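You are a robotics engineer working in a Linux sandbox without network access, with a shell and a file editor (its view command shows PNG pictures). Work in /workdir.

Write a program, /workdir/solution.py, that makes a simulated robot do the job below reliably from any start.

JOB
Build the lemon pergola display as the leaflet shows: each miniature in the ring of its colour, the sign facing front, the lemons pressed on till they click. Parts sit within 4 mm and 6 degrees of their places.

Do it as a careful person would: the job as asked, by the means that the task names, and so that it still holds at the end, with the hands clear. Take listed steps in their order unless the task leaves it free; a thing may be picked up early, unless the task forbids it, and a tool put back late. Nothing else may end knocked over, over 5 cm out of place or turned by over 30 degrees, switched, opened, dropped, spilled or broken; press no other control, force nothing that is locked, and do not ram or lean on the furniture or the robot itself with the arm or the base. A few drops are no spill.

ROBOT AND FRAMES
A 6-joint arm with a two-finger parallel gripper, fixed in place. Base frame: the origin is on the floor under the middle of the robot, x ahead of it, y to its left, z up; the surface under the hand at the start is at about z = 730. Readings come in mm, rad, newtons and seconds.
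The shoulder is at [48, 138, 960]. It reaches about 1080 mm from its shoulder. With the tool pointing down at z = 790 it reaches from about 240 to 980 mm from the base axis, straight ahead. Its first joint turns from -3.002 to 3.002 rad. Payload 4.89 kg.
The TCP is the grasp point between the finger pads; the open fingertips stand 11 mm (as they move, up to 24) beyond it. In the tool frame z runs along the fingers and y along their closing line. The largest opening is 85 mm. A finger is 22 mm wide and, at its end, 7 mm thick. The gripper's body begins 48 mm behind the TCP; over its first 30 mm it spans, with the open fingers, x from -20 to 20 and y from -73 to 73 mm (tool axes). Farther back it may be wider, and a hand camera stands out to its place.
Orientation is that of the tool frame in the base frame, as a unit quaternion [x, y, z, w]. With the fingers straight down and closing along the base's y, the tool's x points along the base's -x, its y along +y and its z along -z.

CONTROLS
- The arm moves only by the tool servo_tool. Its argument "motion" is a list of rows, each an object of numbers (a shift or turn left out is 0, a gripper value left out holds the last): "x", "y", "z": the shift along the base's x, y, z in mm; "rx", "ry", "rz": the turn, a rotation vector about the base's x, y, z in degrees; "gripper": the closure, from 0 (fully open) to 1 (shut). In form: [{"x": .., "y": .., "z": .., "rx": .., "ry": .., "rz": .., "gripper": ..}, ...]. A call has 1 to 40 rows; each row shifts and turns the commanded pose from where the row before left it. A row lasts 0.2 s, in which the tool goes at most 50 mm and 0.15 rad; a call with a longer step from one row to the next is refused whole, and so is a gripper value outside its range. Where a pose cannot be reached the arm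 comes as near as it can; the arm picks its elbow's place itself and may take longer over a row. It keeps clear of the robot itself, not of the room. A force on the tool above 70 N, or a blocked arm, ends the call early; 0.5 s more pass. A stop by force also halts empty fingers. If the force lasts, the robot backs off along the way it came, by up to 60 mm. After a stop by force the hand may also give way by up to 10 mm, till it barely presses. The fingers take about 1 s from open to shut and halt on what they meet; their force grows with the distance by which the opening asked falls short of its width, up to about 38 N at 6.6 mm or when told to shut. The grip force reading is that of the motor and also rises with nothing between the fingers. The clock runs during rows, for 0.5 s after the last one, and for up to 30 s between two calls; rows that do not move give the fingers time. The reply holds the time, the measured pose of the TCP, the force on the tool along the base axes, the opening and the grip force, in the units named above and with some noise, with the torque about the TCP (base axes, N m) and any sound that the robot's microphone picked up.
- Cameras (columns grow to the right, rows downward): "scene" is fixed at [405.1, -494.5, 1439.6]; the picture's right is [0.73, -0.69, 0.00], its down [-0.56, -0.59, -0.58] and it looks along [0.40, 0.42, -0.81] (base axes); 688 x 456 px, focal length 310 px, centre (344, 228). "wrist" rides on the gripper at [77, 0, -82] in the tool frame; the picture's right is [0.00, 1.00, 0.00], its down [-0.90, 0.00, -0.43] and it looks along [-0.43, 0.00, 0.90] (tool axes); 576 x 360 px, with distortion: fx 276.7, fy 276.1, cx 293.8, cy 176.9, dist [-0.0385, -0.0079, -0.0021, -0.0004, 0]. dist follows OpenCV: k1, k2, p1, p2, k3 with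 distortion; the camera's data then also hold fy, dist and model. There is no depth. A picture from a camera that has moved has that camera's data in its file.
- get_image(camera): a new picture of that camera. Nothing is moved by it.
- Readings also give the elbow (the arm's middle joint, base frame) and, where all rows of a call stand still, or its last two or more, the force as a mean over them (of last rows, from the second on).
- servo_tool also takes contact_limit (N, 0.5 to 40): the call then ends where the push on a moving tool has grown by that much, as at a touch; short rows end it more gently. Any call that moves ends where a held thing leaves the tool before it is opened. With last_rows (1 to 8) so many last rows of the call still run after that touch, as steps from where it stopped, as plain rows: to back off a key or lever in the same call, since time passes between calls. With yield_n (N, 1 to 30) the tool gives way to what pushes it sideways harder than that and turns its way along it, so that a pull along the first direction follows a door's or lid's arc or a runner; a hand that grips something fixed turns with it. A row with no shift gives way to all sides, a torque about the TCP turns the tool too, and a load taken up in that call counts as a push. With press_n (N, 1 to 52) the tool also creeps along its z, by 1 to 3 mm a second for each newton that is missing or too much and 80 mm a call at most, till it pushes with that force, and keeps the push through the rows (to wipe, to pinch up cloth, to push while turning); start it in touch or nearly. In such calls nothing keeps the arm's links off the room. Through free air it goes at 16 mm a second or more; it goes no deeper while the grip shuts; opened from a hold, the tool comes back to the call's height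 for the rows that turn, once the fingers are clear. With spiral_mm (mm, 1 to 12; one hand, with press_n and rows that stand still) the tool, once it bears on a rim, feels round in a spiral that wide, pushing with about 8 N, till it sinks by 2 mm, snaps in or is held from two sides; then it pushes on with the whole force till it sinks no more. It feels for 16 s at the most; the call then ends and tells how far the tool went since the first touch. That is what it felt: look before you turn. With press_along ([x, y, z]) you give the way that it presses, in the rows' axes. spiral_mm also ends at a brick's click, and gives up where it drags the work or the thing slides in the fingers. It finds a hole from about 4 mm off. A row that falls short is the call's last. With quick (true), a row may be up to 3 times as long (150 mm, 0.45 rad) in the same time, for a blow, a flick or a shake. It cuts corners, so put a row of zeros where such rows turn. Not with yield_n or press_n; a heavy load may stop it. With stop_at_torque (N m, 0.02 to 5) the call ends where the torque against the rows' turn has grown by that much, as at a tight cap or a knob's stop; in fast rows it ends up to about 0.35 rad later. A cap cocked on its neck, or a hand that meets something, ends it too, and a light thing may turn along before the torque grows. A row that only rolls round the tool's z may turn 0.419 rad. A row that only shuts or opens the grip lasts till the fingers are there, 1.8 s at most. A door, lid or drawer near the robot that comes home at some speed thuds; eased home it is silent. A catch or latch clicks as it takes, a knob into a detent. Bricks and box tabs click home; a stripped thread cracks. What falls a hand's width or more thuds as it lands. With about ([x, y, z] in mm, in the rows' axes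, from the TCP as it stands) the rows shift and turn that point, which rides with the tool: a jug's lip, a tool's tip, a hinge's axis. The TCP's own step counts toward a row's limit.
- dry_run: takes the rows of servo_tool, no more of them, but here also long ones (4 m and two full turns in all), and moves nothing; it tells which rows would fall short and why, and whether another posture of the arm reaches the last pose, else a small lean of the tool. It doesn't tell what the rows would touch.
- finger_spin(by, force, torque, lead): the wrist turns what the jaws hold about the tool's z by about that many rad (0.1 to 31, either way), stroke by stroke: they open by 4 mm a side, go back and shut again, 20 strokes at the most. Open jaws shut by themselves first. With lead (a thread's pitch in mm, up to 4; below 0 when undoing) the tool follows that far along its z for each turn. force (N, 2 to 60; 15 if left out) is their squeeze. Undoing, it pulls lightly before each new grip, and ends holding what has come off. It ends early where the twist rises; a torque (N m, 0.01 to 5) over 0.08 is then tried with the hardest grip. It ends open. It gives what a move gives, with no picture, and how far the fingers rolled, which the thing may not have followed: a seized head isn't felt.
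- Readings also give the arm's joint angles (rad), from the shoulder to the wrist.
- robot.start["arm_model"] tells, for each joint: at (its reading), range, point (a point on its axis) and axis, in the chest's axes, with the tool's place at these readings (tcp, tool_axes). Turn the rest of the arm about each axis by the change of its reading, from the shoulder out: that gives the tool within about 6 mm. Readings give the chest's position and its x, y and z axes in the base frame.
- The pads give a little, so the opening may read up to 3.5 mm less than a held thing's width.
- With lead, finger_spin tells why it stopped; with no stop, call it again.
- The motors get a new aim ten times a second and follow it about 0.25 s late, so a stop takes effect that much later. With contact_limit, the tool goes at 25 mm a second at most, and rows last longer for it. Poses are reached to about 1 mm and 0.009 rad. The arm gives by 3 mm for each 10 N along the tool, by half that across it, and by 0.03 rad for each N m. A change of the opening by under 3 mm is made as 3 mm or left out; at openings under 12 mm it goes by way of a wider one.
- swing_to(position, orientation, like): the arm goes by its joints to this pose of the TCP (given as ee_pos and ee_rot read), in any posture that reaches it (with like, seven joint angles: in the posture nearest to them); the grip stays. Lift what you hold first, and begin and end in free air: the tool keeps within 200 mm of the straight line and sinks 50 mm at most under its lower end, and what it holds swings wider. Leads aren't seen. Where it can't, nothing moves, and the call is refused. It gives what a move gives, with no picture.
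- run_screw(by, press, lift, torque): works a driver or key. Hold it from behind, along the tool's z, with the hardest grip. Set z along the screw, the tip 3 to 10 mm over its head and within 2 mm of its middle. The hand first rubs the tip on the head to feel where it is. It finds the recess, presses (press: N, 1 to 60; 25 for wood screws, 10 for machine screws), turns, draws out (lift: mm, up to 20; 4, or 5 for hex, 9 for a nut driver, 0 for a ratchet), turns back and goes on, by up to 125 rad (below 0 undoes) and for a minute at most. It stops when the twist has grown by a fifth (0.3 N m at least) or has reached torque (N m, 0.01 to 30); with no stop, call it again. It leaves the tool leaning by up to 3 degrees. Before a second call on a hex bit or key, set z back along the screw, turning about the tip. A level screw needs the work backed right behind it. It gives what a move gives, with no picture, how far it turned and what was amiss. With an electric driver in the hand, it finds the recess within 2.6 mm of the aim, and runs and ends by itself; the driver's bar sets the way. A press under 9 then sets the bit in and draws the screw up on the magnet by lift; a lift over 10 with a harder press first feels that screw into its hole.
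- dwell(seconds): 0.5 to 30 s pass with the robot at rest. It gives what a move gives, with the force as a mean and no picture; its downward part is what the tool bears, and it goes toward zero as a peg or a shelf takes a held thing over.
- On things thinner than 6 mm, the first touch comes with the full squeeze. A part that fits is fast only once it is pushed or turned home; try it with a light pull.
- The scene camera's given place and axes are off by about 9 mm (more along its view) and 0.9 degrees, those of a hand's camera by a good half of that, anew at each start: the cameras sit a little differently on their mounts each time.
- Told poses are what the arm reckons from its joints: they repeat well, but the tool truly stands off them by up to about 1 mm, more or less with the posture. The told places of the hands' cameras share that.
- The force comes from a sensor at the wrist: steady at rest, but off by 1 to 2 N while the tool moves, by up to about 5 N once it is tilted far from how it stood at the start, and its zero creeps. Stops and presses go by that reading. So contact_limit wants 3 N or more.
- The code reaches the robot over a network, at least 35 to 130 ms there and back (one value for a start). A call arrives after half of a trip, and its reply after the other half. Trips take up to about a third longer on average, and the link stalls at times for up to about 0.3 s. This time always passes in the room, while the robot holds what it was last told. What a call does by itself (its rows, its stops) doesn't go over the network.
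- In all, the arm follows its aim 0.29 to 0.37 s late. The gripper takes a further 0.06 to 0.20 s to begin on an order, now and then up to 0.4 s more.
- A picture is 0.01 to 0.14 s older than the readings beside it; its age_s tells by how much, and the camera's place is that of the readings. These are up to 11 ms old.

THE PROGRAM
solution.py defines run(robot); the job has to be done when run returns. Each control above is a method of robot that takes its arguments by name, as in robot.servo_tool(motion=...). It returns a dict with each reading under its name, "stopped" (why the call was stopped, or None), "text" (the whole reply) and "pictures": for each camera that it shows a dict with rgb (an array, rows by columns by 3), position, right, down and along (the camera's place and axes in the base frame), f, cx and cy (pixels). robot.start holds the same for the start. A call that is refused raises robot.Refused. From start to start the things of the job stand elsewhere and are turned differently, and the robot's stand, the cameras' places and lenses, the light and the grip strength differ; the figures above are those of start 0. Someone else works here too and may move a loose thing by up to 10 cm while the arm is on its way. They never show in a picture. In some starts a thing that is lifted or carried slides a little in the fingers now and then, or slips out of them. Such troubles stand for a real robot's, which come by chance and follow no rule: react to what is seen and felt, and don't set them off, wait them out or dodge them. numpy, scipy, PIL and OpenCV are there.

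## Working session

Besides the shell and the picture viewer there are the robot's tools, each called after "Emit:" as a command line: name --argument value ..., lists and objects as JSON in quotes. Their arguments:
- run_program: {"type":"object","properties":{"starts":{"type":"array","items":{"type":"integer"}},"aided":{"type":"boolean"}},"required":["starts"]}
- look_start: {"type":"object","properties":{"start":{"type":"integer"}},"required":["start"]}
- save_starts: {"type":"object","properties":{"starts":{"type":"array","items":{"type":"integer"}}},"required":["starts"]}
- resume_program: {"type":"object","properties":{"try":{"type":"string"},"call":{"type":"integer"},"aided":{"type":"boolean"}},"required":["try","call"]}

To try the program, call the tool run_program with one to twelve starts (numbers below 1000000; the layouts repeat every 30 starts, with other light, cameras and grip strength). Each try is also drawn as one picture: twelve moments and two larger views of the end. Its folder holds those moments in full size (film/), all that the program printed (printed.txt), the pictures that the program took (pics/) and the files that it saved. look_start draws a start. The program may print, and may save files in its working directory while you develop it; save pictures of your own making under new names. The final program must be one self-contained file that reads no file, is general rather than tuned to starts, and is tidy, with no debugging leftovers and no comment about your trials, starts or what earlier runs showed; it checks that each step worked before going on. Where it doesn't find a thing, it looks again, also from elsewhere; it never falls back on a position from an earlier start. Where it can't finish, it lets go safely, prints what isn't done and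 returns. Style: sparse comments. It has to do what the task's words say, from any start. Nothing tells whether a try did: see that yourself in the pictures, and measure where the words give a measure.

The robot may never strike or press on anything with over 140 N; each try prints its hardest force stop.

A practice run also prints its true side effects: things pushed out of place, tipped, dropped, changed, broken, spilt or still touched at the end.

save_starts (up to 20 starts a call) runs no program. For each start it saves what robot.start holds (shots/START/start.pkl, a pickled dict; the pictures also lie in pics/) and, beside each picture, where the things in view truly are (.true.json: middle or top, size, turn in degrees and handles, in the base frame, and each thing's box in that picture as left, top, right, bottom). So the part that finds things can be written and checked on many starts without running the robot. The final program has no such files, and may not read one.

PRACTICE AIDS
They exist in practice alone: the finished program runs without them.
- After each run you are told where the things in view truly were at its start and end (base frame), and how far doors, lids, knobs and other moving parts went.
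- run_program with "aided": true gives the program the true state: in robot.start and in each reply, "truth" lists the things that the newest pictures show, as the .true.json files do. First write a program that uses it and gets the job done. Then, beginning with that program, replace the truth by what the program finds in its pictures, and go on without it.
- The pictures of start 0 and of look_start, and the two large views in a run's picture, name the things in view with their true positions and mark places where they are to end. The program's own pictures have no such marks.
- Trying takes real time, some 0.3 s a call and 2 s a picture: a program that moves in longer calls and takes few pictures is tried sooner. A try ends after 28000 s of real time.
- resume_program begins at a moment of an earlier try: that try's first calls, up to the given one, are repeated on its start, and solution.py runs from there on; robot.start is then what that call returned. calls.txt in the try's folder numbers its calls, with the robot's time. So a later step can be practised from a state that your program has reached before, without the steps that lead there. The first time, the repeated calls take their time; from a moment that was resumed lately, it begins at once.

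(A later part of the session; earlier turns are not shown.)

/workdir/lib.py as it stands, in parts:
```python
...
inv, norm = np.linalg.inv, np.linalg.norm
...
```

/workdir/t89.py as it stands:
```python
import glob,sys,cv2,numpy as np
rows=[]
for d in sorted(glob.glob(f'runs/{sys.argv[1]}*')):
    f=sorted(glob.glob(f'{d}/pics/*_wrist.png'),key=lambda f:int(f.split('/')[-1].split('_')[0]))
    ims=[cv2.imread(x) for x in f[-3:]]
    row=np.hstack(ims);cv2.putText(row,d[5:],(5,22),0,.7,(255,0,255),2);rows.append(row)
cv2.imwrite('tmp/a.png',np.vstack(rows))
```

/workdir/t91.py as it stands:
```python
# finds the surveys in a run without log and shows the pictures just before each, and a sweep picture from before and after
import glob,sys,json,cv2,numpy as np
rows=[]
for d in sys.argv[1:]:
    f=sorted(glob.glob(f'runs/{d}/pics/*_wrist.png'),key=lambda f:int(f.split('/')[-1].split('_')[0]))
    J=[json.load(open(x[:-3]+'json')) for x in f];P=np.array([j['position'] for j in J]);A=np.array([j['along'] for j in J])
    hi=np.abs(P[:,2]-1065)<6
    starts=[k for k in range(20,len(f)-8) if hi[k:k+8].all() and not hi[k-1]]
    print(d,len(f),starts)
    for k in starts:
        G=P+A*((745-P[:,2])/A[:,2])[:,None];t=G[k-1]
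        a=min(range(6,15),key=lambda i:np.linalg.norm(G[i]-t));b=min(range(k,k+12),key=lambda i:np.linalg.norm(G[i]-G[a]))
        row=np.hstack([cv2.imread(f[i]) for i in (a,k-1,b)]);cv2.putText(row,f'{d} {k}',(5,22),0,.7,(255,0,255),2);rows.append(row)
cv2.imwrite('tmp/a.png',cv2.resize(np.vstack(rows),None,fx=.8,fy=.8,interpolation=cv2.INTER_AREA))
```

```bash
cd /workdir && sed -i "s#cv2.imwrite('tmp/a.png',np.vstack(rows))#cv2.imwrite('tmp/a.png',cv2.resize(np.vstack(rows),None,fx=.65,fy=.65,interpolation=cv2.INTER_AREA))#" t89.py && python3 t91.py 071_start72 071_start77 && cp tmp/a.png tmp/b.png; python3 t89.py 071
```

```text
071_start72 228 [163]
071_start77 225 [202]
```

View /workdir/tmp/a.png

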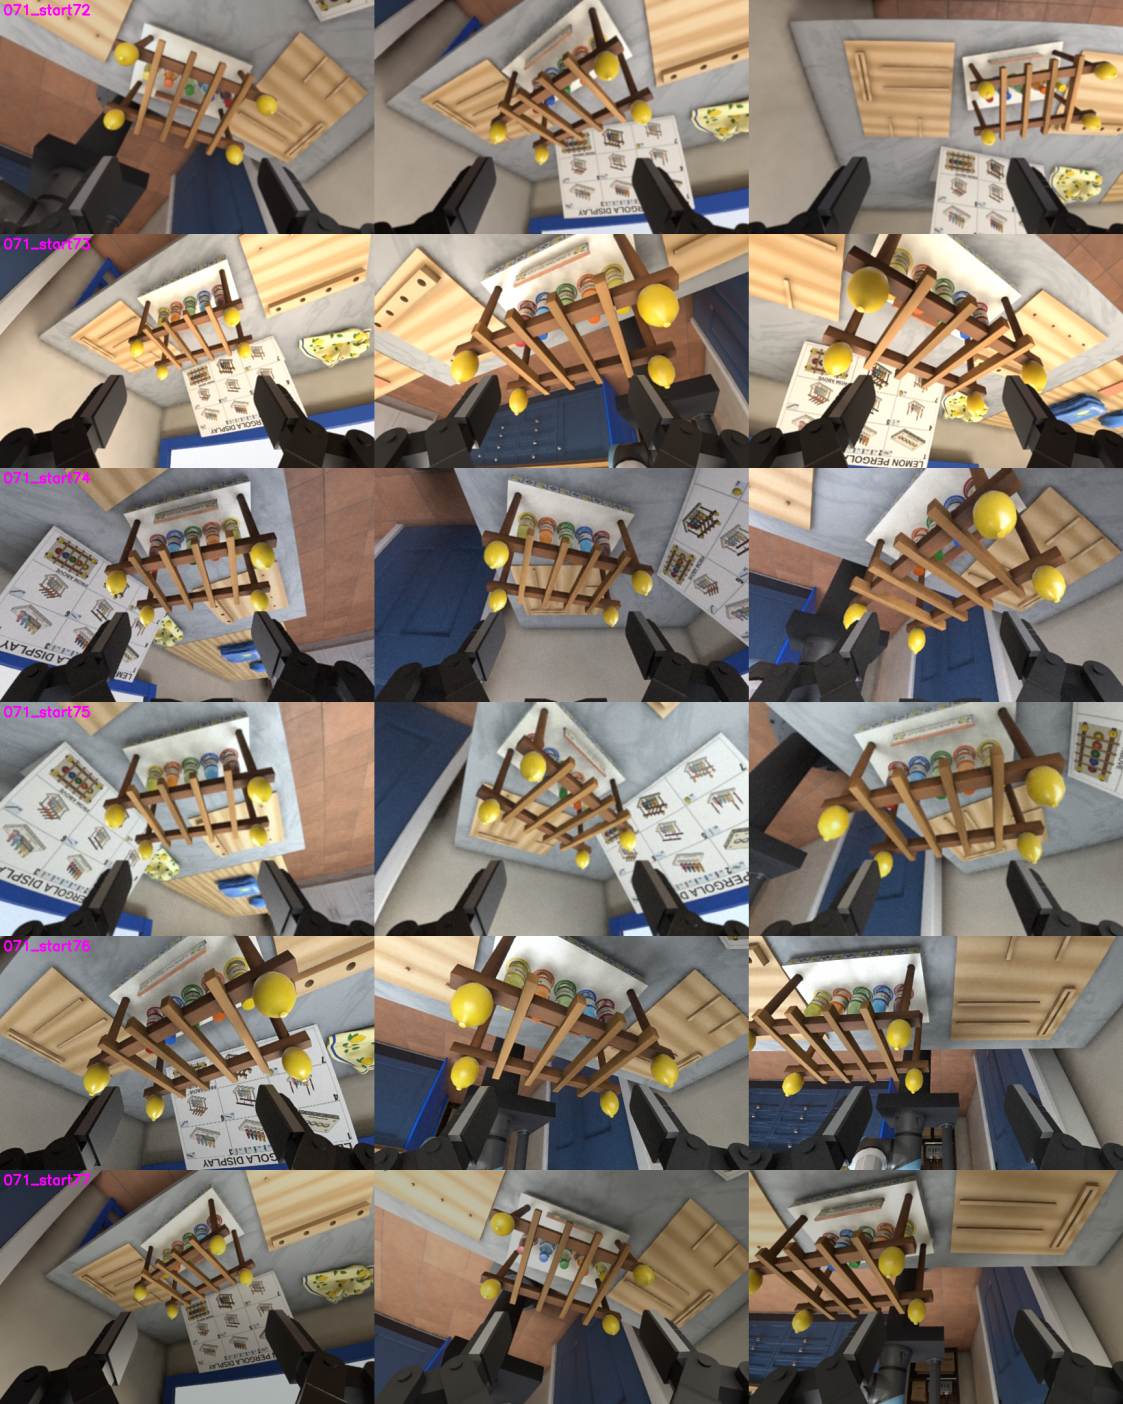

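View /workdir/tmp/b.png

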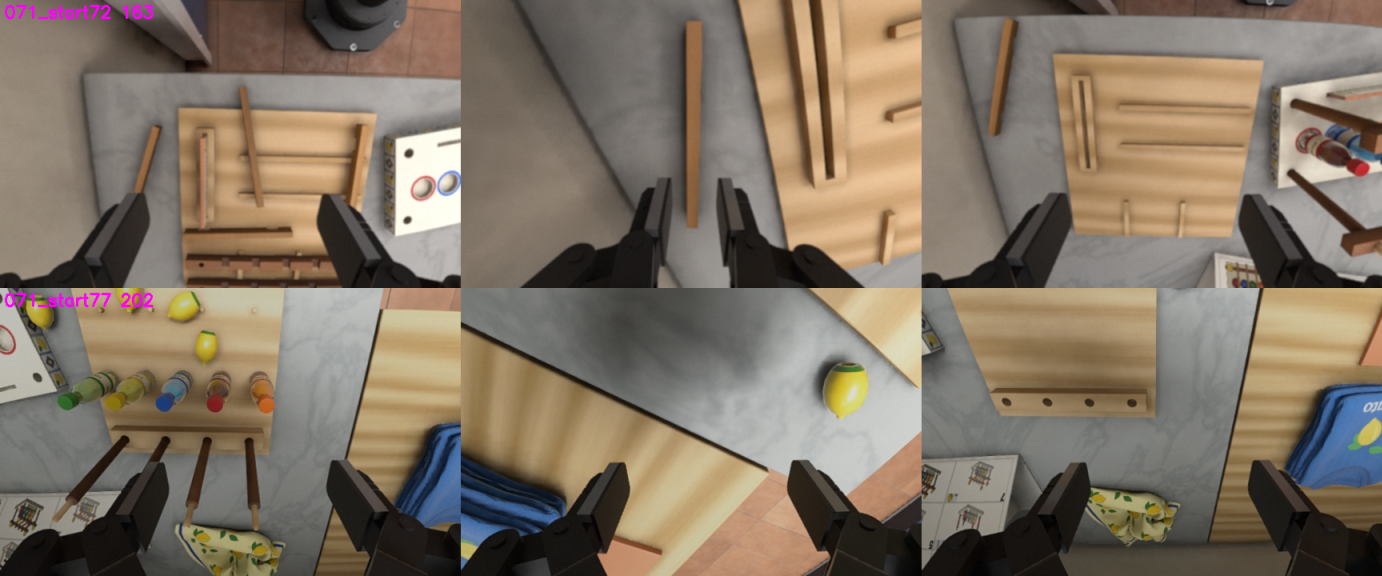

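```bash
cd /workdir && wc -l solution.py && md5sum solution.py && grep -n "DEV\|open(\|truth\|imwrite\|pickle" solution.py | head; cp solution.py tmp/final_071.py; ls; cat t89.py; echo ------; cat t90.py; echo ------; cat t91.py
```

```text
2289 solution.py
f93b2a2cae1484806bebe46a48d6f8ce  solution.py
cal0.py
ck.py
dev.py
dev0.py
e1.py
e2.py
e3.py
e4.py
e5.py
e6.py
e7.py
e8.py
ed.py
ex.py
ex.sh
exlib.py
exp1.py
exp2.py
exp3.py
exp4.py
exp5.py
exp6.py
lg.sh
lib.py
m1.py
m2.py
mk.py
p1.py
p2.py
p3.py
p4.py
p5.py
p6.py
par.sh
pics
runs
shots
show.py
sm.sh
solution.py
src
src_bak1
src_bak10
src_bak2
src_bak3
src_bak4
src_bak5
src_bak6
src_bak7
src_bak8
src_bak9
start0
t1.py
t10.py
t11.py
t12.py
t13.py
t14.py
t15.py
t16.py
t17.py
t18.py
t19.py
t2.py
t20.py
t21.py
t22.py
t23.py
t24.py
t25.py
t26.py
t27.py
t28.py
t29.py
t3.py
t30.py
t31.py
t32.py
t33.py
t34.py
t35.py
t36.py
t37.py
t4.py
t40.py
t41.py
t42.py
t43.py
t44.py
t45.py
t46.py
t47.py
t48.py
t49.py
t5.py
t50.py
t51.py
t52.py
t53.py
t54.py
t55.py
t56.py
t57.py
t58.py
t59.py
t6.py
t60.py
t61.py
t62.py
t63.py
t64.py
t65.py
t66.py
t67.py
t68.py
t69.py
t7.py
t70.py
t71.py
t72.py
t73.py
t74.py
t75.py
t76.py
t77.py
t78.py
t79.py
t8.py
t80.py
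t81.py
t82.py
t83.py
t84.py
t85.py
t86.py
t87.py
t88.py
t89.py
t9.py
t90.py
t91.py
t92.py
t93.py
tmp
tools.py
import glob,sys,cv2,numpy as np
rows=[]
for d in sorted(glob.glob(f'runs/{sys.argv[1]}*')):
    f=sorted(glob.glob(f'{d}/pics/*_wrist.png'),key=lambda f:int(f.split('/')[-1].split('_')[0]))
    ims=[cv2.imread(x) for x in f[-3:]]
    row=np.hstack(ims);cv2.putText(row,d[5:],(5,22),0,.7,(255,0,255),2);rows.append(row)
cv2.imwrite('tmp/a.png',cv2.resize(np.vstack(rows),None,fx=.65,fy=.65,interpolation=cv2.INTER_AREA))
------
import numpy as np
# true end places of runs 069/070: plinth (x,y,turn), posts, beams, rafters, miniatures (ring order), sign
D={60:((635,-128,-13),[(755,-99),(515,-159),(540,-51)],[(648,-75),(623,-182)],[(565,-113),(611,-124),(659,-133),(706,-145)],[(552,-105),(593,-114),(636,-123),(677,-132),(720,-141)],[(621,-187)]),
61:((631,-94,44),[(590,-210),(513,-131),(670,22),(748,-57)],[(592,-55),(669,-134)],[(579,-145),(614,-112),(682,-44),(648,-78)],[(566,-151),(596,-121),(627,-91),(658,-60),(688,-30)],[]),
62:((692,-116,-89),[(745,-6),(639,-227),(635,-7)],[(747,-115),(637,-117)],[(693,-188),(691,-44),(692,-92),(693,-141)],[(696,-30),(696,-74),(697,-115),(698,-159),(699,-201)],[(632,-118)]),
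63:((769,-160,-2),[(661,-100),(882,-110),(656,-210),(876,-219)],[(772,-105),(765,-215)],[(841,-162),(697,-158),(793,-160),(745,-159)],[(684,-151),(725,-153),(768,-154),(811,-156),(854,-158)],[]),
64:((695,-100,87),[(645,12),(635,-207),(755,7)],[(640,-97),(750,-103)],[(698,-29),(692,-173),(696,-76),(693,-125)],[(686,-186),(687,-143),(689,-100),(692,-57),(694,-14)],[(755,-103)]),
65:((622,49,-109),[(710,135),(535,-37),(605,171),(638,-72)],[(570,67),(674,31)],[(645,118),(630,72),(615,26),(599,-19)],[(655,129),(640,88),(627,48),(613,8),(599,-33)],[]),
66:((640,-38,83),[(682,-154),(599,77),(573,-141),(708,64)],[(586,-32),(695,-46)],[(638,-63),(643,-15),(632,-110),(649,32)],[(625,-123),(630,-81),(635,-37),(640,6),(645,48)],[]),
67:((830,-143,-89),[(883,-32),(887,-252),(773,-33),(777,-254)],[(775,-144),(885,-142)],[(830,-166),(829,-71),(832,-215),(830,-119)],[(834,-57),(834,-100),(835,-142),(835,-185),(835,-228)],[]),
68:((573,1,135),[(535,119),(613,-115),(690,-38),(457,40)],[(535,-38),(613,40)],[(625,-50),(591,-15),(523,52),(557,18)],[(631,-63),(599,-32),(569,-2),(539,29),(508,59)],[]),
69:((683,-33,-13),[(776,-112),(563,-61),(802,-5),(588,46)],[(695,21),(670,-87)],[(613,-16),(659,-27),(705,-39),(753,-49)],[(601,-8),(641,-18),(683,-29),(725,-39),(767,-48)],[]),
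70:((635,-141,-91),[(687,-253),(577,-249),(582,-29),(692,-32)],[(689,-142),(580,-139)],[(635,-117),(634,-165),(633,-213),(636,-69)],[(642,-55),(641,-97),(640,-141),(639,-184),(638,-226)],[]),
71:((698,4,-85),[(763,-100),(634,109),(653,-110),(744,119)],[(753,10),(644,-1)],[(704,-67),(701,-19),(696,29),(692,76)],[(696,90),(700,46),(703,4),(707,-39),(711,-80)],[])}
N=[[(x,y) for x in(-110,110) for y in(-55,55)],[(0,-55),(0,55)],[(x,0) for x in(-72,-24,24,72)],[(x,5) for x in(-86,-43,0,43,86)],[(0,-60)]]
for s,(p,*G) in D.items():
    a=np.radians(p[2]);R=np.array([[np.cos(a),-np.sin(a)],[np.sin(a),np.cos(a)]]);o=[]
    for k,(g,n) in enumerate(zip(G,N)):
        if not g: continue
        d=np.linalg.norm(((np.array(g)-p[:2])@R)[:,None]-np.array(n),axis=2);o.append(round(float((d.diagonal() if k==3 else d.min(1)).max()),1))
    print(s,o)
------
# finds the surveys in a run without log and shows the pictures just before each, and a sweep picture from before and after
import glob,sys,json,cv2,numpy as np
rows=[]
for d in sys.argv[1:]:
    f=sorted(glob.glob(f'runs/{d}/pics/*_wrist.png'),key=lambda f:int(f.split('/')[-1].split('_')[0]))
    J=[json.load(open(x[:-3]+'json')) for x in f];P=np.array([j['position'] for j in J]);A=np.array([j['along'] for j in J])
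    hi=np.abs(P[:,2]-1065)<6
    starts=[k for k in range(20,len(f)-8) if hi[k:k+8].all() and not hi[k-1]]
    print(d,len(f),starts)
    for k in starts:
        G=P+A*((745-P[:,2])/A[:,2])[:,None];t=G[k-1]
        a=min(range(6,15),key=lambda i:np.linalg.norm(G[i]-t));b=min(range(k,k+12),key=lambda i:np.linalg.norm(G[i]-G[a]))
        row=np.hstack([cv2.imread(f[i]) for i in (a,k-1,b)]);cv2.putText(row,f'{d} {k}',(5,22),0,.7,(255,0,255),2);rows.append(row)
cv2.imwrite('tmp/a.png',cv2.resize(np.vstack(rows),None,fx=.8,fy=.8,interpolation=cv2.INTER_AREA))
```

Emit:
run_program --starts '[78,79,80,81,82,83]'

```text
start 78: the program ran to its end; ended at 1181 s after 652 calls; force stops 0; side effects: none; picture: runs/072_start78/film.png
truly, at the start (base frame, mm): tiled pergola plinth middle [657.0, 9.0, 744.0], turned 19.0 degrees; chestnut post middle [748.0, 421.0, 831.0], turned -90.0 degrees; chestnut post middle [748.0, 353.0, 831.0], turned -90.0 degrees; chestnut post middle [748.0, 285.0, 831.0], turned -90.0 degrees; chestnut post middle [748.0, 217.0, 831.0], turned -90.0 degrees; notched beam middle [871.0, -356.0, 738.0], turned 68.0 degrees; notched beam middle [736.0, -366.0, 754.0], turned 93.0 degrees; pergola rafter middle [583.0, -212.0, 754.0], turned -89.0 degrees; pergola rafter middle [607.0, -253.0, 754.0], turned -99.0 degrees; pergola rafter middle [585.0, -312.0, 754.0], turned -89.0 degrees; pergola rafter middle [586.0, -362.0, 754.0], turned -89.0 degrees; lemon display miniature middle [653.0, 262.0, 789.0], turned -77.0 degrees; melon display miniature middle [653.0, 433.0, 789.0], turned -110.0 degrees; pistachio display miniature middle [653.0, 205.0, 789.0], turned -66.0 degrees; aniseed display miniature middle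 [643.0, 325.0, 789.0], turned -119.0 degrees; berry display miniature middle [653.0, 376.0, 789.0], turned -99.0 degrees
truly, at the end (base frame, mm): tiled pergola plinth middle [657.0, 9.0, 744.0], turned 19.0 degrees; chestnut post middle [535.0, 25.0, 829.0], turned -130.0 degrees; chestnut post middle [779.0, -7.0, 829.0], turned -116.0 degrees; chestnut post middle [571.0, -79.0, 829.0], turned -131.0 degrees; chestnut post middle [743.0, 97.0, 829.0], turned -101.0 degrees; notched beam middle [640.0, 61.0, 901.0], turned -161.0 degrees; notched beam middle [676.0, -43.0, 901.0], turned -161.0 degrees; pergola rafter middle [635.0, 1.0, 905.0], turned 19.0 degrees; pergola rafter middle [590.0, -15.0, 905.0], turned -161.0 degrees; pergola rafter middle [680.0, 16.0, 905.0], turned -161.0 degrees; pergola rafter middle [726.0, 32.0, 905.0], turned -161.0 degrees; lemon display miniature middle [575.0, -14.0, 801.0], turned -118.0 degrees; melon display miniature middle [614.0, 0.0, 801.0], turned -136.0 degrees; pistachio display miniature middle [655.0, 14.0, 801.0], turned -91.0 degrees; aniseed display miniature middle [695.0, 29.0, 801.0], turned -145.0 degrees; berry display miniature middle [736.0, 43.0, 801.0], turned -140.0 degrees
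All parts are placed.

start 79: the program ran to its end; ended at 1092 s after 623 calls; force stops 0; side effects: none; picture: runs/072_start79/film.png
truly, at the start (base frame, mm): tiled pergola plinth middle [714.0, -173.0, 744.0], turned -167.0 degrees; chestnut post middle [798.0, 271.0, 831.0], turned -90.0 degrees; chestnut post middle [798.0, 203.0, 831.0], turned -90.0 degrees; chestnut post middle [798.0, 135.0, 831.0], turned -90.0 degrees; chestnut post middle [798.0, 67.0, 831.0], turned -90.0 degrees; notched beam middle [847.0, -483.0, 754.0], turned -91.0 degrees; notched beam middle [799.0, -482.0, 754.0], turned -91.0 degrees; pergola rafter middle [659.0, -364.0, 754.0], turned -91.0 degrees; pergola rafter middle [618.0, -410.0, 753.0], turned -98.0 degrees; pergola rafter middle [690.0, -453.0, 754.0], turned 85.0 degrees; pergola rafter middle [656.0, -514.0, 754.0], turned -91.0 degrees; lemon display miniature middle [703.0, 112.0, 789.0], turned -77.0 degrees; melon display miniature middle [703.0, 283.0, 789.0], turned -110.0 degrees; pistachio display miniature middle [703.0, 55.0, 789.0], turned -66.0 degrees; aniseed display miniature middle [703.0, 169.0, 789.0], turned -88.0 degrees; berry display miniature middle [721.0, 226.0, 789.0], turned 107.0 degrees
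truly, at the end (base frame, mm): tiled pergola plinth middle [714.0, -173.0, 744.0], turned -167.0 degrees; chestnut post middle [619.0, -251.0, 829.0], turned -138.0 degrees; chestnut post middle [595.0, -144.0, 829.0], turned -122.0 degrees; chestnut post middle [809.0, -94.0, 829.0], turned -107.0 degrees; chestnut post middle [834.0, -202.0, 829.0], turned -107.0 degrees; notched beam middle [727.0, -226.0, 901.0], turned 13.0 degrees; notched beam middle [702.0, -119.0, 901.0], turned 13.0 degrees; pergola rafter middle [785.0, -156.0, 905.0], turned -167.0 degrees; pergola rafter middle [691.0, -179.0, 905.0], turned -167.0 degrees; pergola rafter middle [644.0, -189.0, 905.0], turned 13.0 degrees; pergola rafter middle [738.0, -167.0, 905.0], turned -167.0 degrees; lemon display miniature middle [800.0, -159.0, 801.0], turned -94.0 degrees; melon display miniature middle [757.0, -168.0, 801.0], turned -142.0 degrees; pistachio display miniature middle [714.0, -178.0, 801.0], turned -67.0 degrees; aniseed display miniature middle [673.0, -187.0, 801.0], turned -105.0 degrees; berry display miniature middle [631.0, -197.0, 801.0], turned 89.0 degrees
Looking again: the lemon is not where it was.
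All parts are placed.

start 80: the program ran to its end; ended at 1408 s after 754 calls; force stops 0; side effects: none; picture: runs/072_start80/film.png
truly, at the start (base frame, mm): tiled pergola plinth middle [828.0, -96.0, 744.0], turned -90.0 degrees; chestnut post middle [898.0, 321.0, 831.0], turned -90.0 degrees; chestnut post middle [898.0, 253.0, 831.0], turned -90.0 degrees; chestnut post middle [898.0, 185.0, 831.0], turned -90.0 degrees; chestnut post middle [898.0, 117.0, 831.0], turned -90.0 degrees; notched beam middle [937.0, -404.0, 754.0], turned -88.0 degrees; notched beam middle [895.0, -460.0, 754.0], turned -84.0 degrees; pergola rafter middle [819.0, -277.0, 746.0], turned -107.0 degrees; pergola rafter middle [745.0, -346.0, 754.0], turned -88.0 degrees; pergola rafter middle [746.0, -396.0, 754.0], turned -88.0 degrees; pergola rafter middle [748.0, -446.0, 754.0], turned -88.0 degrees; lemon display miniature middle [803.0, 162.0, 789.0], turned -77.0 degrees; melon display miniature middle [803.0, 333.0, 789.0], turned -110.0 degrees; pistachio display miniature middle [803.0, 105.0, 789.0], turned -66.0 degrees; aniseed display miniature middle [803.0, 219.0, 789.0], turned -88.0 degrees; berry display miniature middle [786.0, 277.0, 789.0], turned -110.0 degrees
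truly, at the end (base frame, mm): tiled pergola plinth middle [828.0, -96.0, 744.0], turned -90.0 degrees; chestnut post middle [883.0, -206.0, 829.0], turned -120.0 degrees; chestnut post middle [883.0, 14.0, 829.0], turned -105.0 degrees; chestnut post middle [773.0, -205.0, 829.0], turned -120.0 degrees; chestnut post middle [773.0, 14.0, 829.0], turned -90.0 degrees; notched beam middle [883.0, -97.0, 901.0], turned 90.0 degrees; notched beam middle [773.0, -96.0, 901.0], turned 90.0 degrees; pergola rafter middle [828.0, -168.0, 905.0], turned -91.0 degrees; pergola rafter middle [828.0, -24.0, 905.0], turned -91.0 degrees; pergola rafter middle [828.0, -72.0, 905.0], turned -91.0 degrees; pergola rafter middle [828.0, -121.0, 905.0], turned -91.0 degrees; lemon display miniature middle [833.0, -10.0, 801.0], turned -77.0 degrees; melon display miniature middle [833.0, -53.0, 801.0], turned 175.0 degrees; pistachio display miniature middle [833.0, -97.0, 801.0], turned -6.0 degrees; aniseed display miniature middle [833.0, -139.0, 801.0], turned -163.0 degrees; berry display miniature middle [832.0, -181.0, 801.0], turned -169.0 degrees
Looking again: the lemon is not where it was.
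All parts are placed.

start 81: the program ran to its end; ended at 1410 s after 771 calls; force stops 0; side effects: none; picture: runs/072_start81/film.png
truly, at the start (base frame, mm): tiled pergola plinth middle [653.0, 18.0, 744.0], turned -36.0 degrees; chestnut post middle [748.0, 421.0, 831.0], turned -90.0 degrees; chestnut post middle [748.0, 353.0, 831.0], turned -90.0 degrees; chestnut post middle [748.0, 285.0, 831.0], turned -90.0 degrees; chestnut post middle [748.0, 217.0, 831.0], turned -90.0 degrees; notched beam middle [839.0, -338.0, 738.0], turned -87.0 degrees; notched beam middle [743.0, -311.0, 754.0], turned -80.0 degrees; pergola rafter middle [584.0, -222.0, 754.0], turned -80.0 degrees; pergola rafter middle [592.0, -271.0, 754.0], turned -80.0 degrees; pergola rafter middle [601.0, -321.0, 754.0], turned -80.0 degrees; pergola rafter middle [609.0, -370.0, 754.0], turned -80.0 degrees; lemon display miniature middle [653.0, 262.0, 789.0], turned -77.0 degrees; melon display miniature middle [653.0, 433.0, 789.0], turned -110.0 degrees; pistachio display miniature middle [653.0, 205.0, 789.0], turned -66.0 degrees; aniseed display miniature middle [653.0, 319.0, 789.0], turned -88.0 degrees; berry display miniature middle [653.0, 376.0, 789.0], turned -99.0 degrees
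truly, at the end (base frame, mm): tiled pergola plinth middle [653.0, 18.0, 744.0], turned -36.0 degrees; chestnut post middle [597.0, 127.0, 829.0], turned -111.0 degrees; chestnut post middle [710.0, -92.0, 829.0], turned -126.0 degrees; chestnut post middle [531.0, 39.0, 829.0], turned -111.0 degrees; chestnut post middle [774.0, -3.0, 829.0], turned -96.0 degrees; notched beam middle [686.0, 62.0, 901.0], turned 144.0 degrees; notched beam middle [621.0, -27.0, 901.0], turned -36.0 degrees; pergola rafter middle [595.0, 60.0, 905.0], turned -36.0 degrees; pergola rafter middle [634.0, 32.0, 905.0], turned -36.0 degrees; pergola rafter middle [673.0, 4.0, 905.0], turned -36.0 degrees; pergola rafter middle [711.0, -25.0, 905.0], turned -36.0 degrees; lemon display miniature middle [587.0, 73.0, 801.0], turned -98.0 degrees; melon display miniature middle [620.0, 47.0, 801.0], turned -154.0 degrees; pistachio display miniature middle [656.0, 23.0, 801.0], turned -87.0 degrees; aniseed display miniature middle [690.0, -3.0, 801.0], turned -109.0 degrees; berry display miniature middle [725.0, -30.0, 801.0], turned -135.0 degrees
Looking again: the arm was stopped on its way (stopped in row 22: the held thing left the tool; the commanded pose is now the measured one).
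Looking again: the beam has slipped out.
All parts are placed.

start 82: the program ran to its end; ended at 1357 s after 697 calls; force stops 0; side effects: none; picture: runs/072_start82/film.png
truly, at the start (base frame, mm): tiled pergola plinth middle [831.0, 9.0, 744.0], turned -96.0 degrees; chestnut post middle [898.0, 421.0, 831.0], turned -90.0 degrees; chestnut post middle [898.0, 353.0, 831.0], turned -90.0 degrees; chestnut post middle [898.0, 285.0, 831.0], turned -90.0 degrees; chestnut post middle [898.0, 217.0, 831.0], turned -90.0 degrees; notched beam middle [1013.0, -318.0, 738.0], turned 84.0 degrees; notched beam middle [902.0, -366.0, 754.0], turned -103.0 degrees; pergola rafter middle [790.0, -222.0, 754.0], turned -103.0 degrees; pergola rafter middle [749.0, -263.0, 754.0], turned 88.0 degrees; pergola rafter middle [704.0, -395.0, 746.0], turned -112.0 degrees; pergola rafter middle [756.0, -368.0, 754.0], turned -103.0 degrees; lemon display miniature middle [803.0, 262.0, 789.0], turned -77.0 degrees; melon display miniature middle [803.0, 433.0, 789.0], turned -110.0 degrees; pistachio display miniature middle [803.0, 205.0, 789.0], turned -66.0 degrees; aniseed display miniature middle [803.0, 319.0, 789.0], turned -88.0 degrees; berry display miniature middle [803.0, 376.0, 789.0], turned -99.0 degrees
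truly, at the end (base frame, mm): tiled pergola plinth middle [831.0, 9.0, 744.0], turned -96.0 degrees; chestnut post middle [874.0, -106.0, 829.0], turned -126.0 degrees; chestnut post middle [897.0, 112.0, 829.0], turned -96.0 degrees; chestnut post middle [788.0, 124.0, 829.0], turned -96.0 degrees; chestnut post middle [765.0, -95.0, 829.0], turned -126.0 degrees; notched beam middle [886.0, 2.0, 901.0], turned 84.0 degrees; notched beam middle [776.0, 14.0, 901.0], turned -96.0 degrees; pergola rafter middle [838.0, 80.0, 905.0], turned -96.0 degrees; pergola rafter middle [829.0, -15.0, 905.0], turned 83.0 degrees; pergola rafter middle [823.0, -63.0, 905.0], turned -96.0 degrees; pergola rafter middle [834.0, 32.0, 905.0], turned -96.0 degrees; lemon display miniature middle [845.0, 94.0, 801.0], turned -98.0 degrees; melon display miniature middle [840.0, 51.0, 801.0], turned 165.0 degrees; pistachio display miniature middle [835.0, 9.0, 801.0], turned -132.0 degrees; aniseed display miniature middle [832.0, -34.0, 801.0], turned -154.0 degrees; berry display miniature middle [826.0, -76.0, 801.0], turned -180.0 degrees
Looking again: the lemon is not where it was.
All parts are placed.

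start 83: the program ran to its end; ended at 1115 s after 612 calls; force stops 0; side effects: none; picture: runs/072_start83/film.png
truly, at the start (base frame, mm): tiled pergola plinth middle [770.0, -127.0, 744.0], turned -84.0 degrees; chestnut post middle [867.0, 270.0, 831.0], turned -93.0 degrees; chestnut post middle [864.0, 202.0, 831.0], turned -93.0 degrees; chestnut post middle [860.0, 134.0, 831.0], turned -93.0 degrees; chestnut post middle [857.0, 66.0, 831.0], turned -93.0 degrees; notched beam middle [905.0, -482.0, 754.0], turned -94.0 degrees; notched beam middle [857.0, -478.0, 754.0], turned -94.0 degrees; pergola rafter middle [724.0, -353.0, 754.0], turned -94.0 degrees; pergola rafter middle [720.0, -403.0, 754.0], turned -94.0 degrees; pergola rafter middle [717.0, -453.0, 754.0], turned -94.0 degrees; pergola rafter middle [713.0, -503.0, 754.0], turned -94.0 degrees; lemon display miniature middle [764.0, 115.0, 789.0], turned -80.0 degrees; melon display miniature middle [772.0, 286.0, 789.0], turned -113.0 degrees; pistachio display miniature middle [762.0, 58.0, 789.0], turned -69.0 degrees; aniseed display miniature middle [767.0, 172.0, 789.0], turned -91.0 degrees; berry display miniature middle [783.0, 226.0, 789.0], turned 59.0 degrees
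truly, at the end (base frame, mm): tiled pergola plinth middle [770.0, -127.0, 744.0], turned -84.0 degrees; chestnut post middle [813.0, -12.0, 829.0], turned -114.0 degrees; chestnut post middle [836.0, -231.0, 829.0], turned -113.0 degrees; chestnut post middle [726.0, -242.0, 829.0], turned -114.0 degrees; chestnut post middle [704.0, -23.0, 829.0], turned -98.0 degrees; notched beam middle [824.0, -122.0, 901.0], turned -84.0 degrees; notched beam middle [715.0, -133.0, 901.0], turned -84.0 degrees; pergola rafter middle [766.0, -103.0, 905.0], turned -84.0 degrees; pergola rafter middle [763.0, -56.0, 905.0], turned -84.0 degrees; pergola rafter middle [772.0, -151.0, 905.0], turned -84.0 degrees; pergola rafter middle [777.0, -199.0, 905.0], turned -84.0 degrees; lemon display miniature middle [767.0, -41.0, 801.0], turned -103.0 degrees; melon display miniature middle [770.0, -83.0, 801.0], turned 178.0 degrees; pistachio display miniature middle [775.0, -127.0, 801.0], turned -92.0 degrees; aniseed display miniature middle [779.0, -169.0, 801.0], turned -145.0 degrees; berry display miniature middle [784.0, -212.0, 801.0], turned 20.0 degrees
All parts are placed.
```

```bash
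cd /workdir && python3 t89.py 072 && cp tmp/a.png tmp/end072.png && python3 t91.py 072_start79 072_start80 072_start81 072_start82
```

```text
072_start79 222 [177]
072_start80 253 [187]
072_start81 264 [31, 136]
072_start82 243 [210]
```

View /workdir/tmp/end072.png

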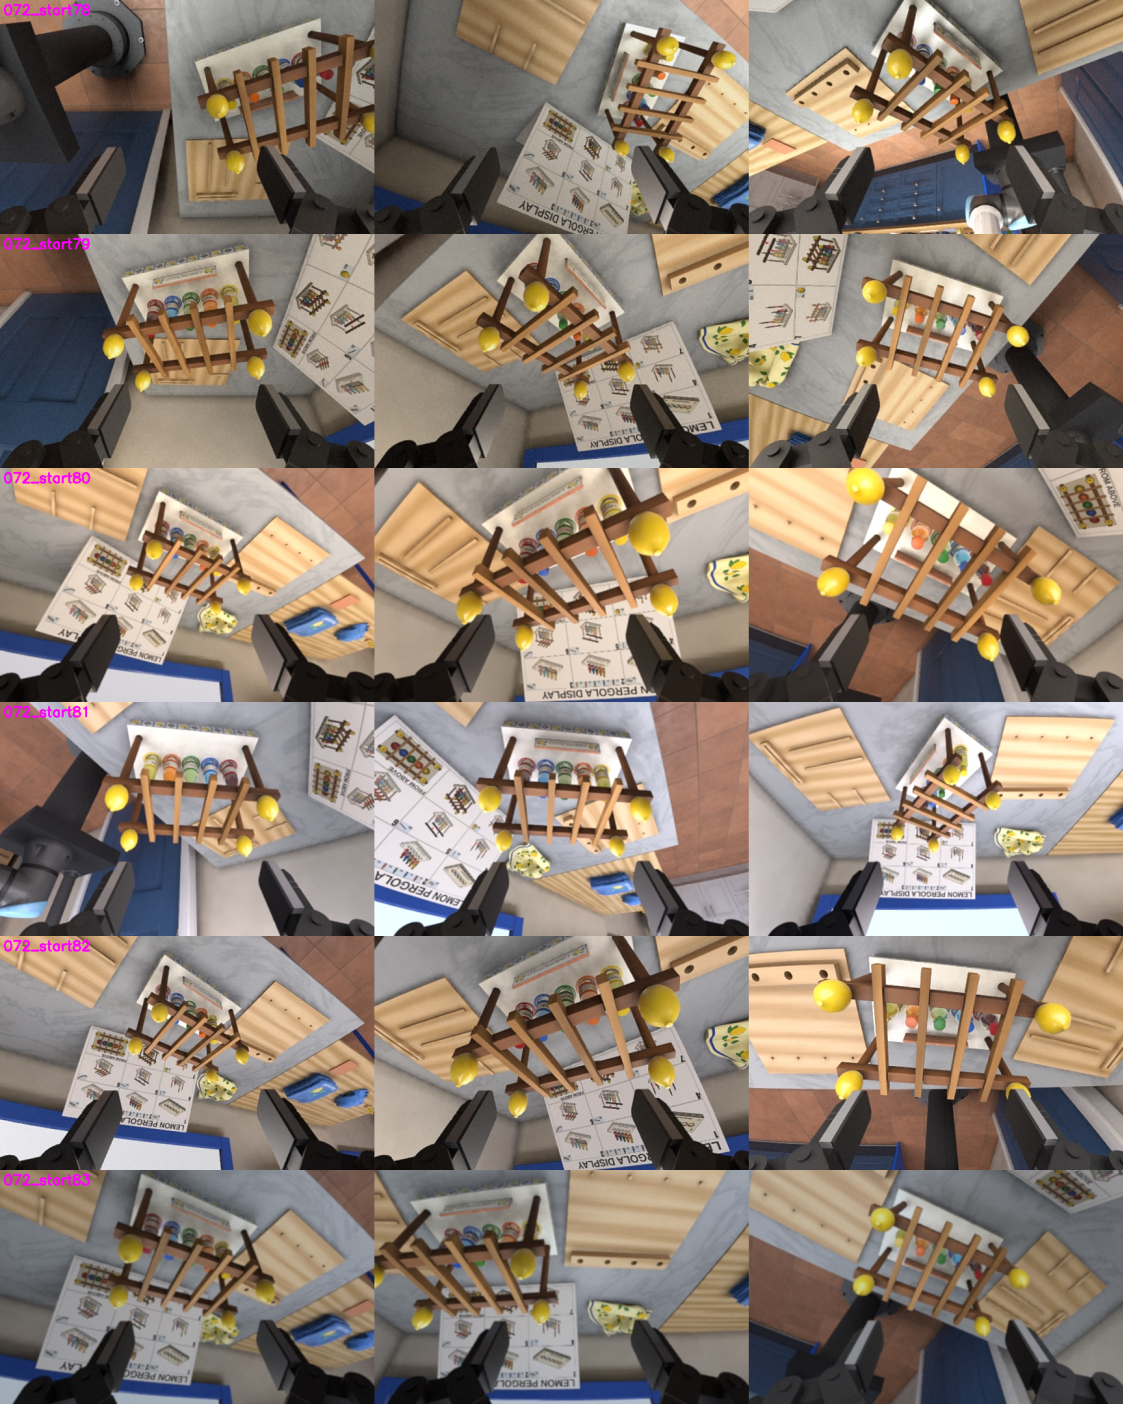

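View /workdir/tmp/a.png

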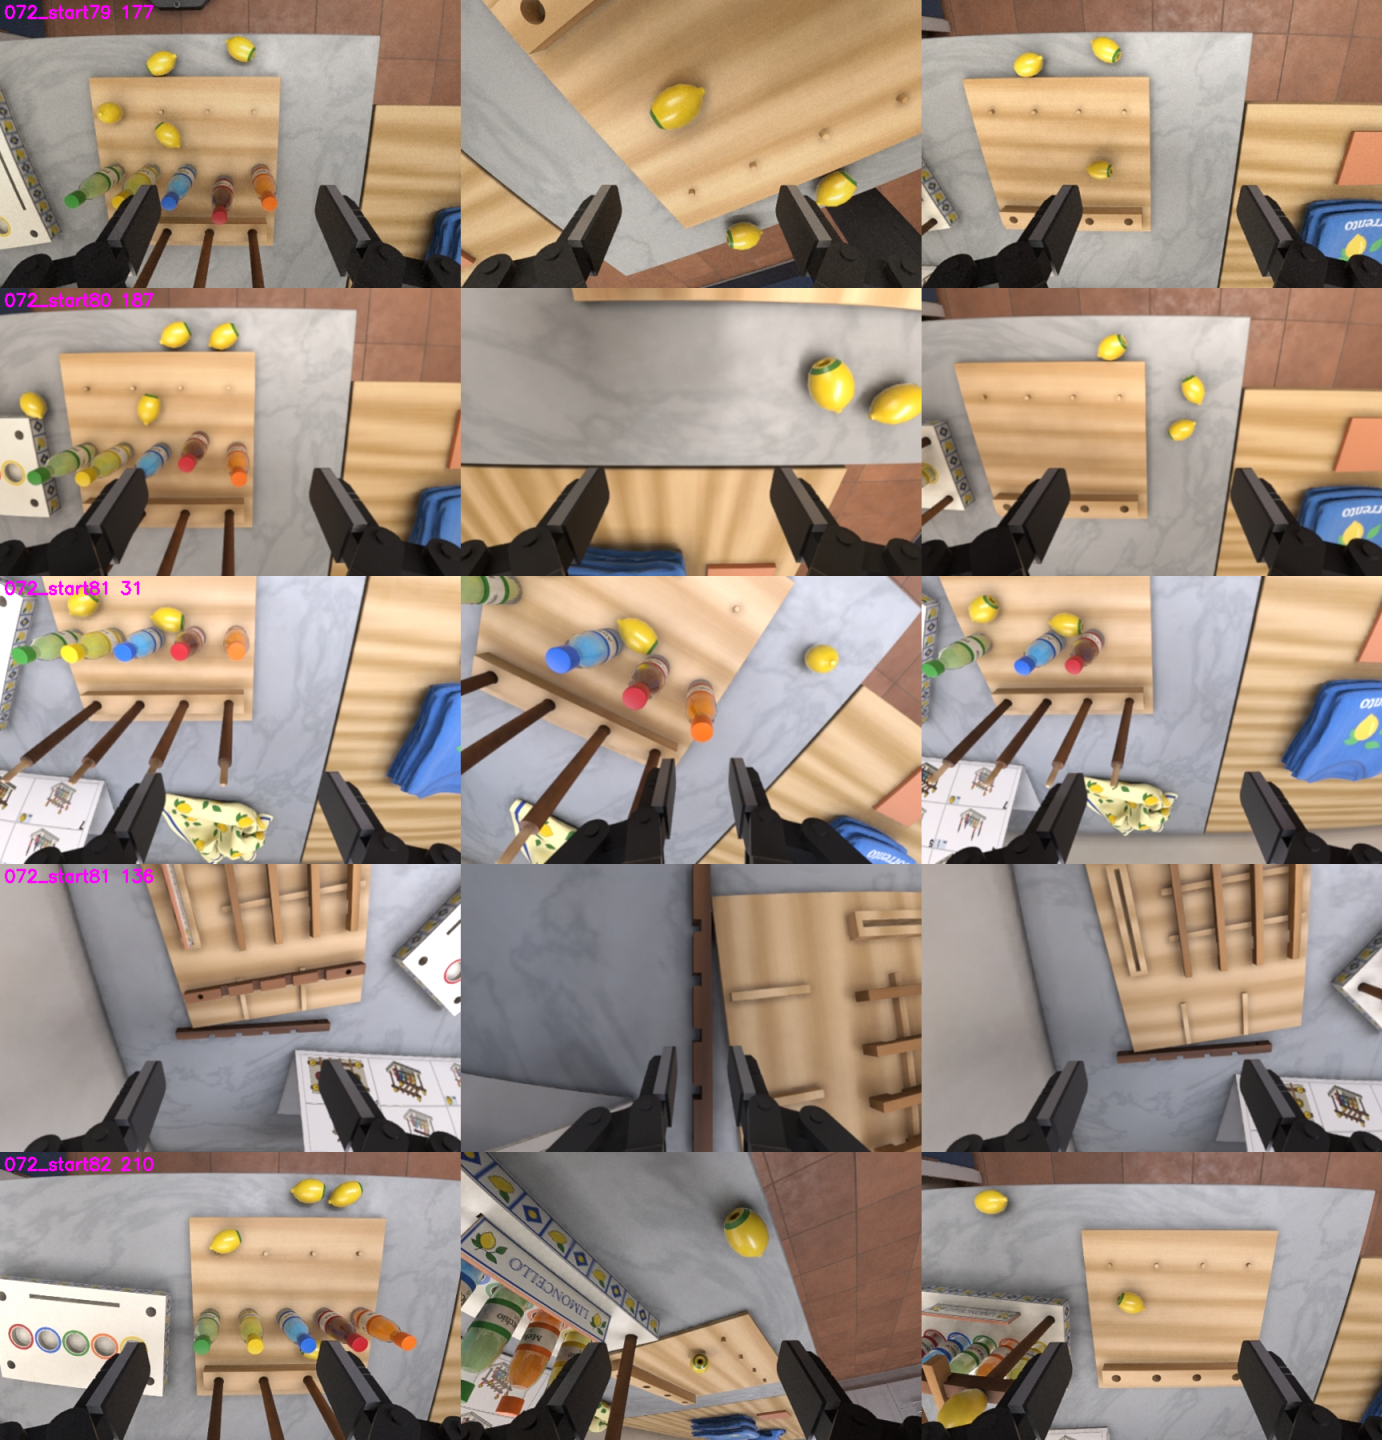

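View /workdir/runs/072_start81/film.png

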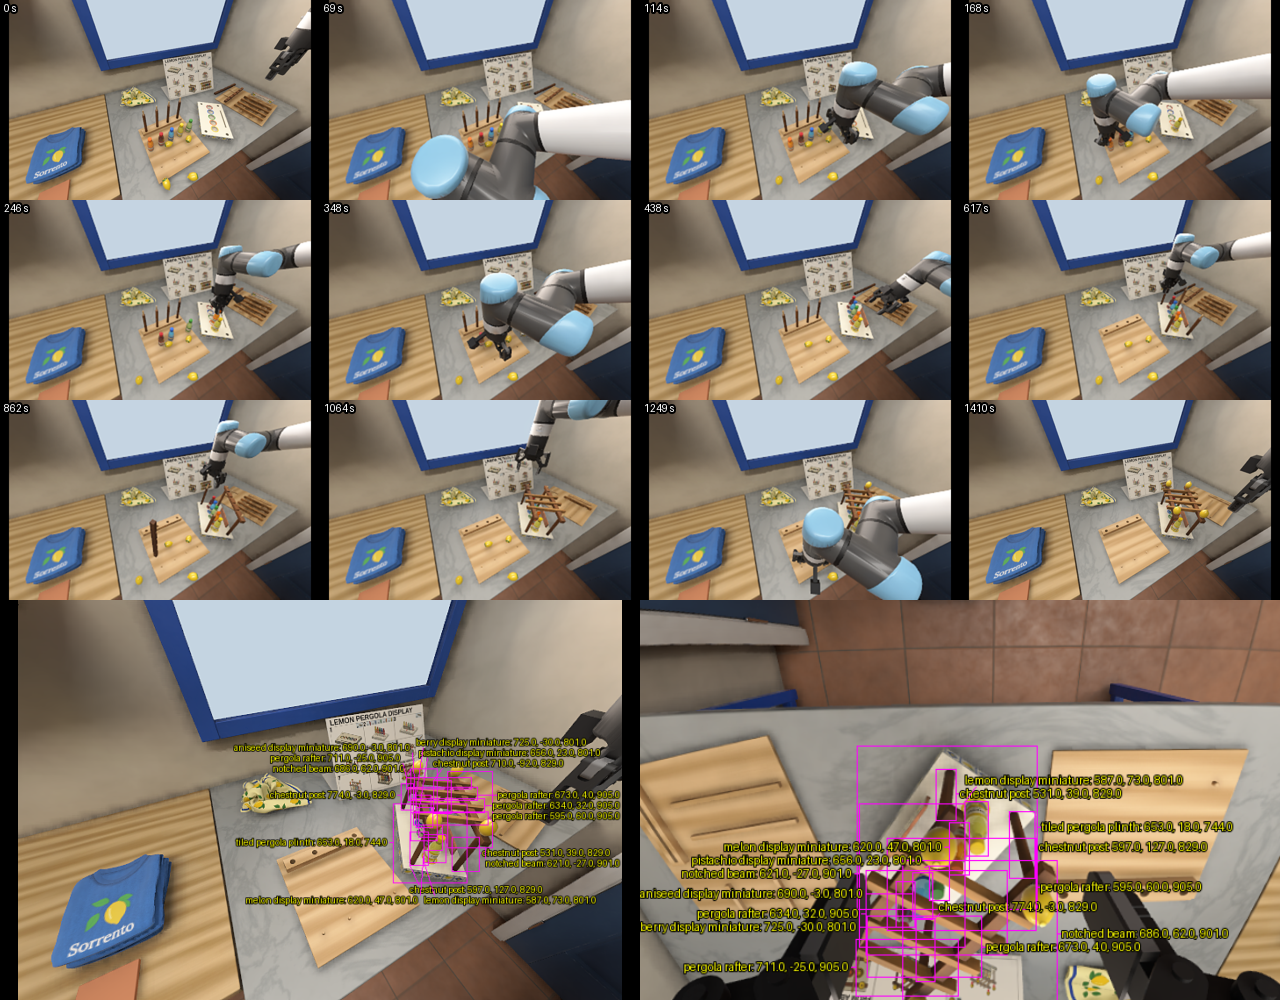

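```bash
cd /workdir && grep -n -i "left the tool\|thud\|crack\|shatter" runs/072_start81/calls.txt | cut -c1-300 | head; sed -n 1,3p runs/072_start81/calls.txt | cut -c1-300
cat > t94.py <<'E'
import glob,cv2,numpy as np
f=sorted(glob.glob('runs/072_start81/pics/*_wrist.png'),key=lambda f:int(f.split('/')[-1].split('_')[0]))
idx=list(range(29,53))
ims=[]
for i in idx:
    im=cv2.resize(cv2.imread(f[i]),None,fx=.6,fy=.6,interpolation=cv2.INTER_AREA);cv2.putText(im,f[i].split('/')[-1],(5,18),0,.55,(255,0,255),2);ims.append(im)
cv2.imwrite('tmp/a.png',np.vstack([np.hstack(ims[k:k+4]) for k in range(0,24,4)]))
E
python3 t94.py
cat > t95.py <<'E'
import numpy as np
D={78:((657,9,19),[(535,25),(779,-7),(571,-79),(743,97)],[(640,61),(676,-43)],[(635,1),(590,-15),(680,16),(726,32)],[(575,-14),(614,0),(655,14),(695,29),(736,43)]),
79:((714,-173,-167),[(619,-251),(595,-144),(809,-94),(834,-202)],[(727,-226),(702,-119)],[(785,-156),(691,-179),(644,-189),(738,-167)],[(800,-159),(757,-168),(714,-178),(673,-187),(631,-197)]),
80:((828,-96,-90),[(883,-206),(883,14),(773,-205),(773,14)],[(883,-97),(773,-96)],[(828,-168),(828,-24),(828,-72),(828,-121)],[(833,-10),(833,-53),(833,-97),(833,-139),(832,-181)]),
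81:((653,18,-36),[(597,127),(710,-92),(531,39),(774,-3)],[(686,62),(621,-27)],[(595,60),(634,32),(673,4),(711,-25)],[(587,73),(620,47),(656,23),(690,-3),(725,-30)]),
82:((831,9,-96),[(874,-106),(897,112),(788,124),(765,-95)],[(886,2),(776,14)],[(838,80),(829,-15),(823,-63),(834,32)],[(845,94),(840,51),(835,9),(832,-34),(826,-76)]),
83:((770,-127,-84),[(813,-12),(836,-231),(726,-242),(704,-23)],[(824,-122),(715,-133)],[(766,-103),(763,-56),(772,-151),(777,-199)],[(767,-41),(770,-83),(775,-127),(779,-169),(784,-212)])}
N=[[(x,y) for x in(-110,110) for y in(-55,55)],[(0,-55),(0,55)],[(x,0) for x in(-72,-24,24,72)],[(x,5) for x in(-86,-43,0,43,86)]]
for s,(p,*G) in D.items():
    a=np.radians(p[2]);R=np.array([[np.cos(a),-np.sin(a)],[np.sin(a),np.cos(a)]]);o=[]
    for k,(g,n) in enumerate(zip(G,N)):
        d=np.linalg.norm(((np.array(g)-p[:2])@R)[:,None]-np.array(n),axis=2);o.append(round(float((d.diagonal() if k==3 else d.min(1)).max()),1))
    print(s,o)
E
python3 t95.py
```

```text
1 1.2 s servo_tool
2 1.2 s get_image
3 3.2 s servo_tool
78 [0.2, 1.1, 1.2, 1.6]
79 [0.7, 0.9, 1.2, 1.2]
80 [1.0, 1.0, 1.0, 1.4]
81 [1.1, 0.8, 0.7, 1.6]
82 [0.7, 1.3, 1.0, 1.4]
83 [0.8, 1.0, 1.5, 1.0]
```

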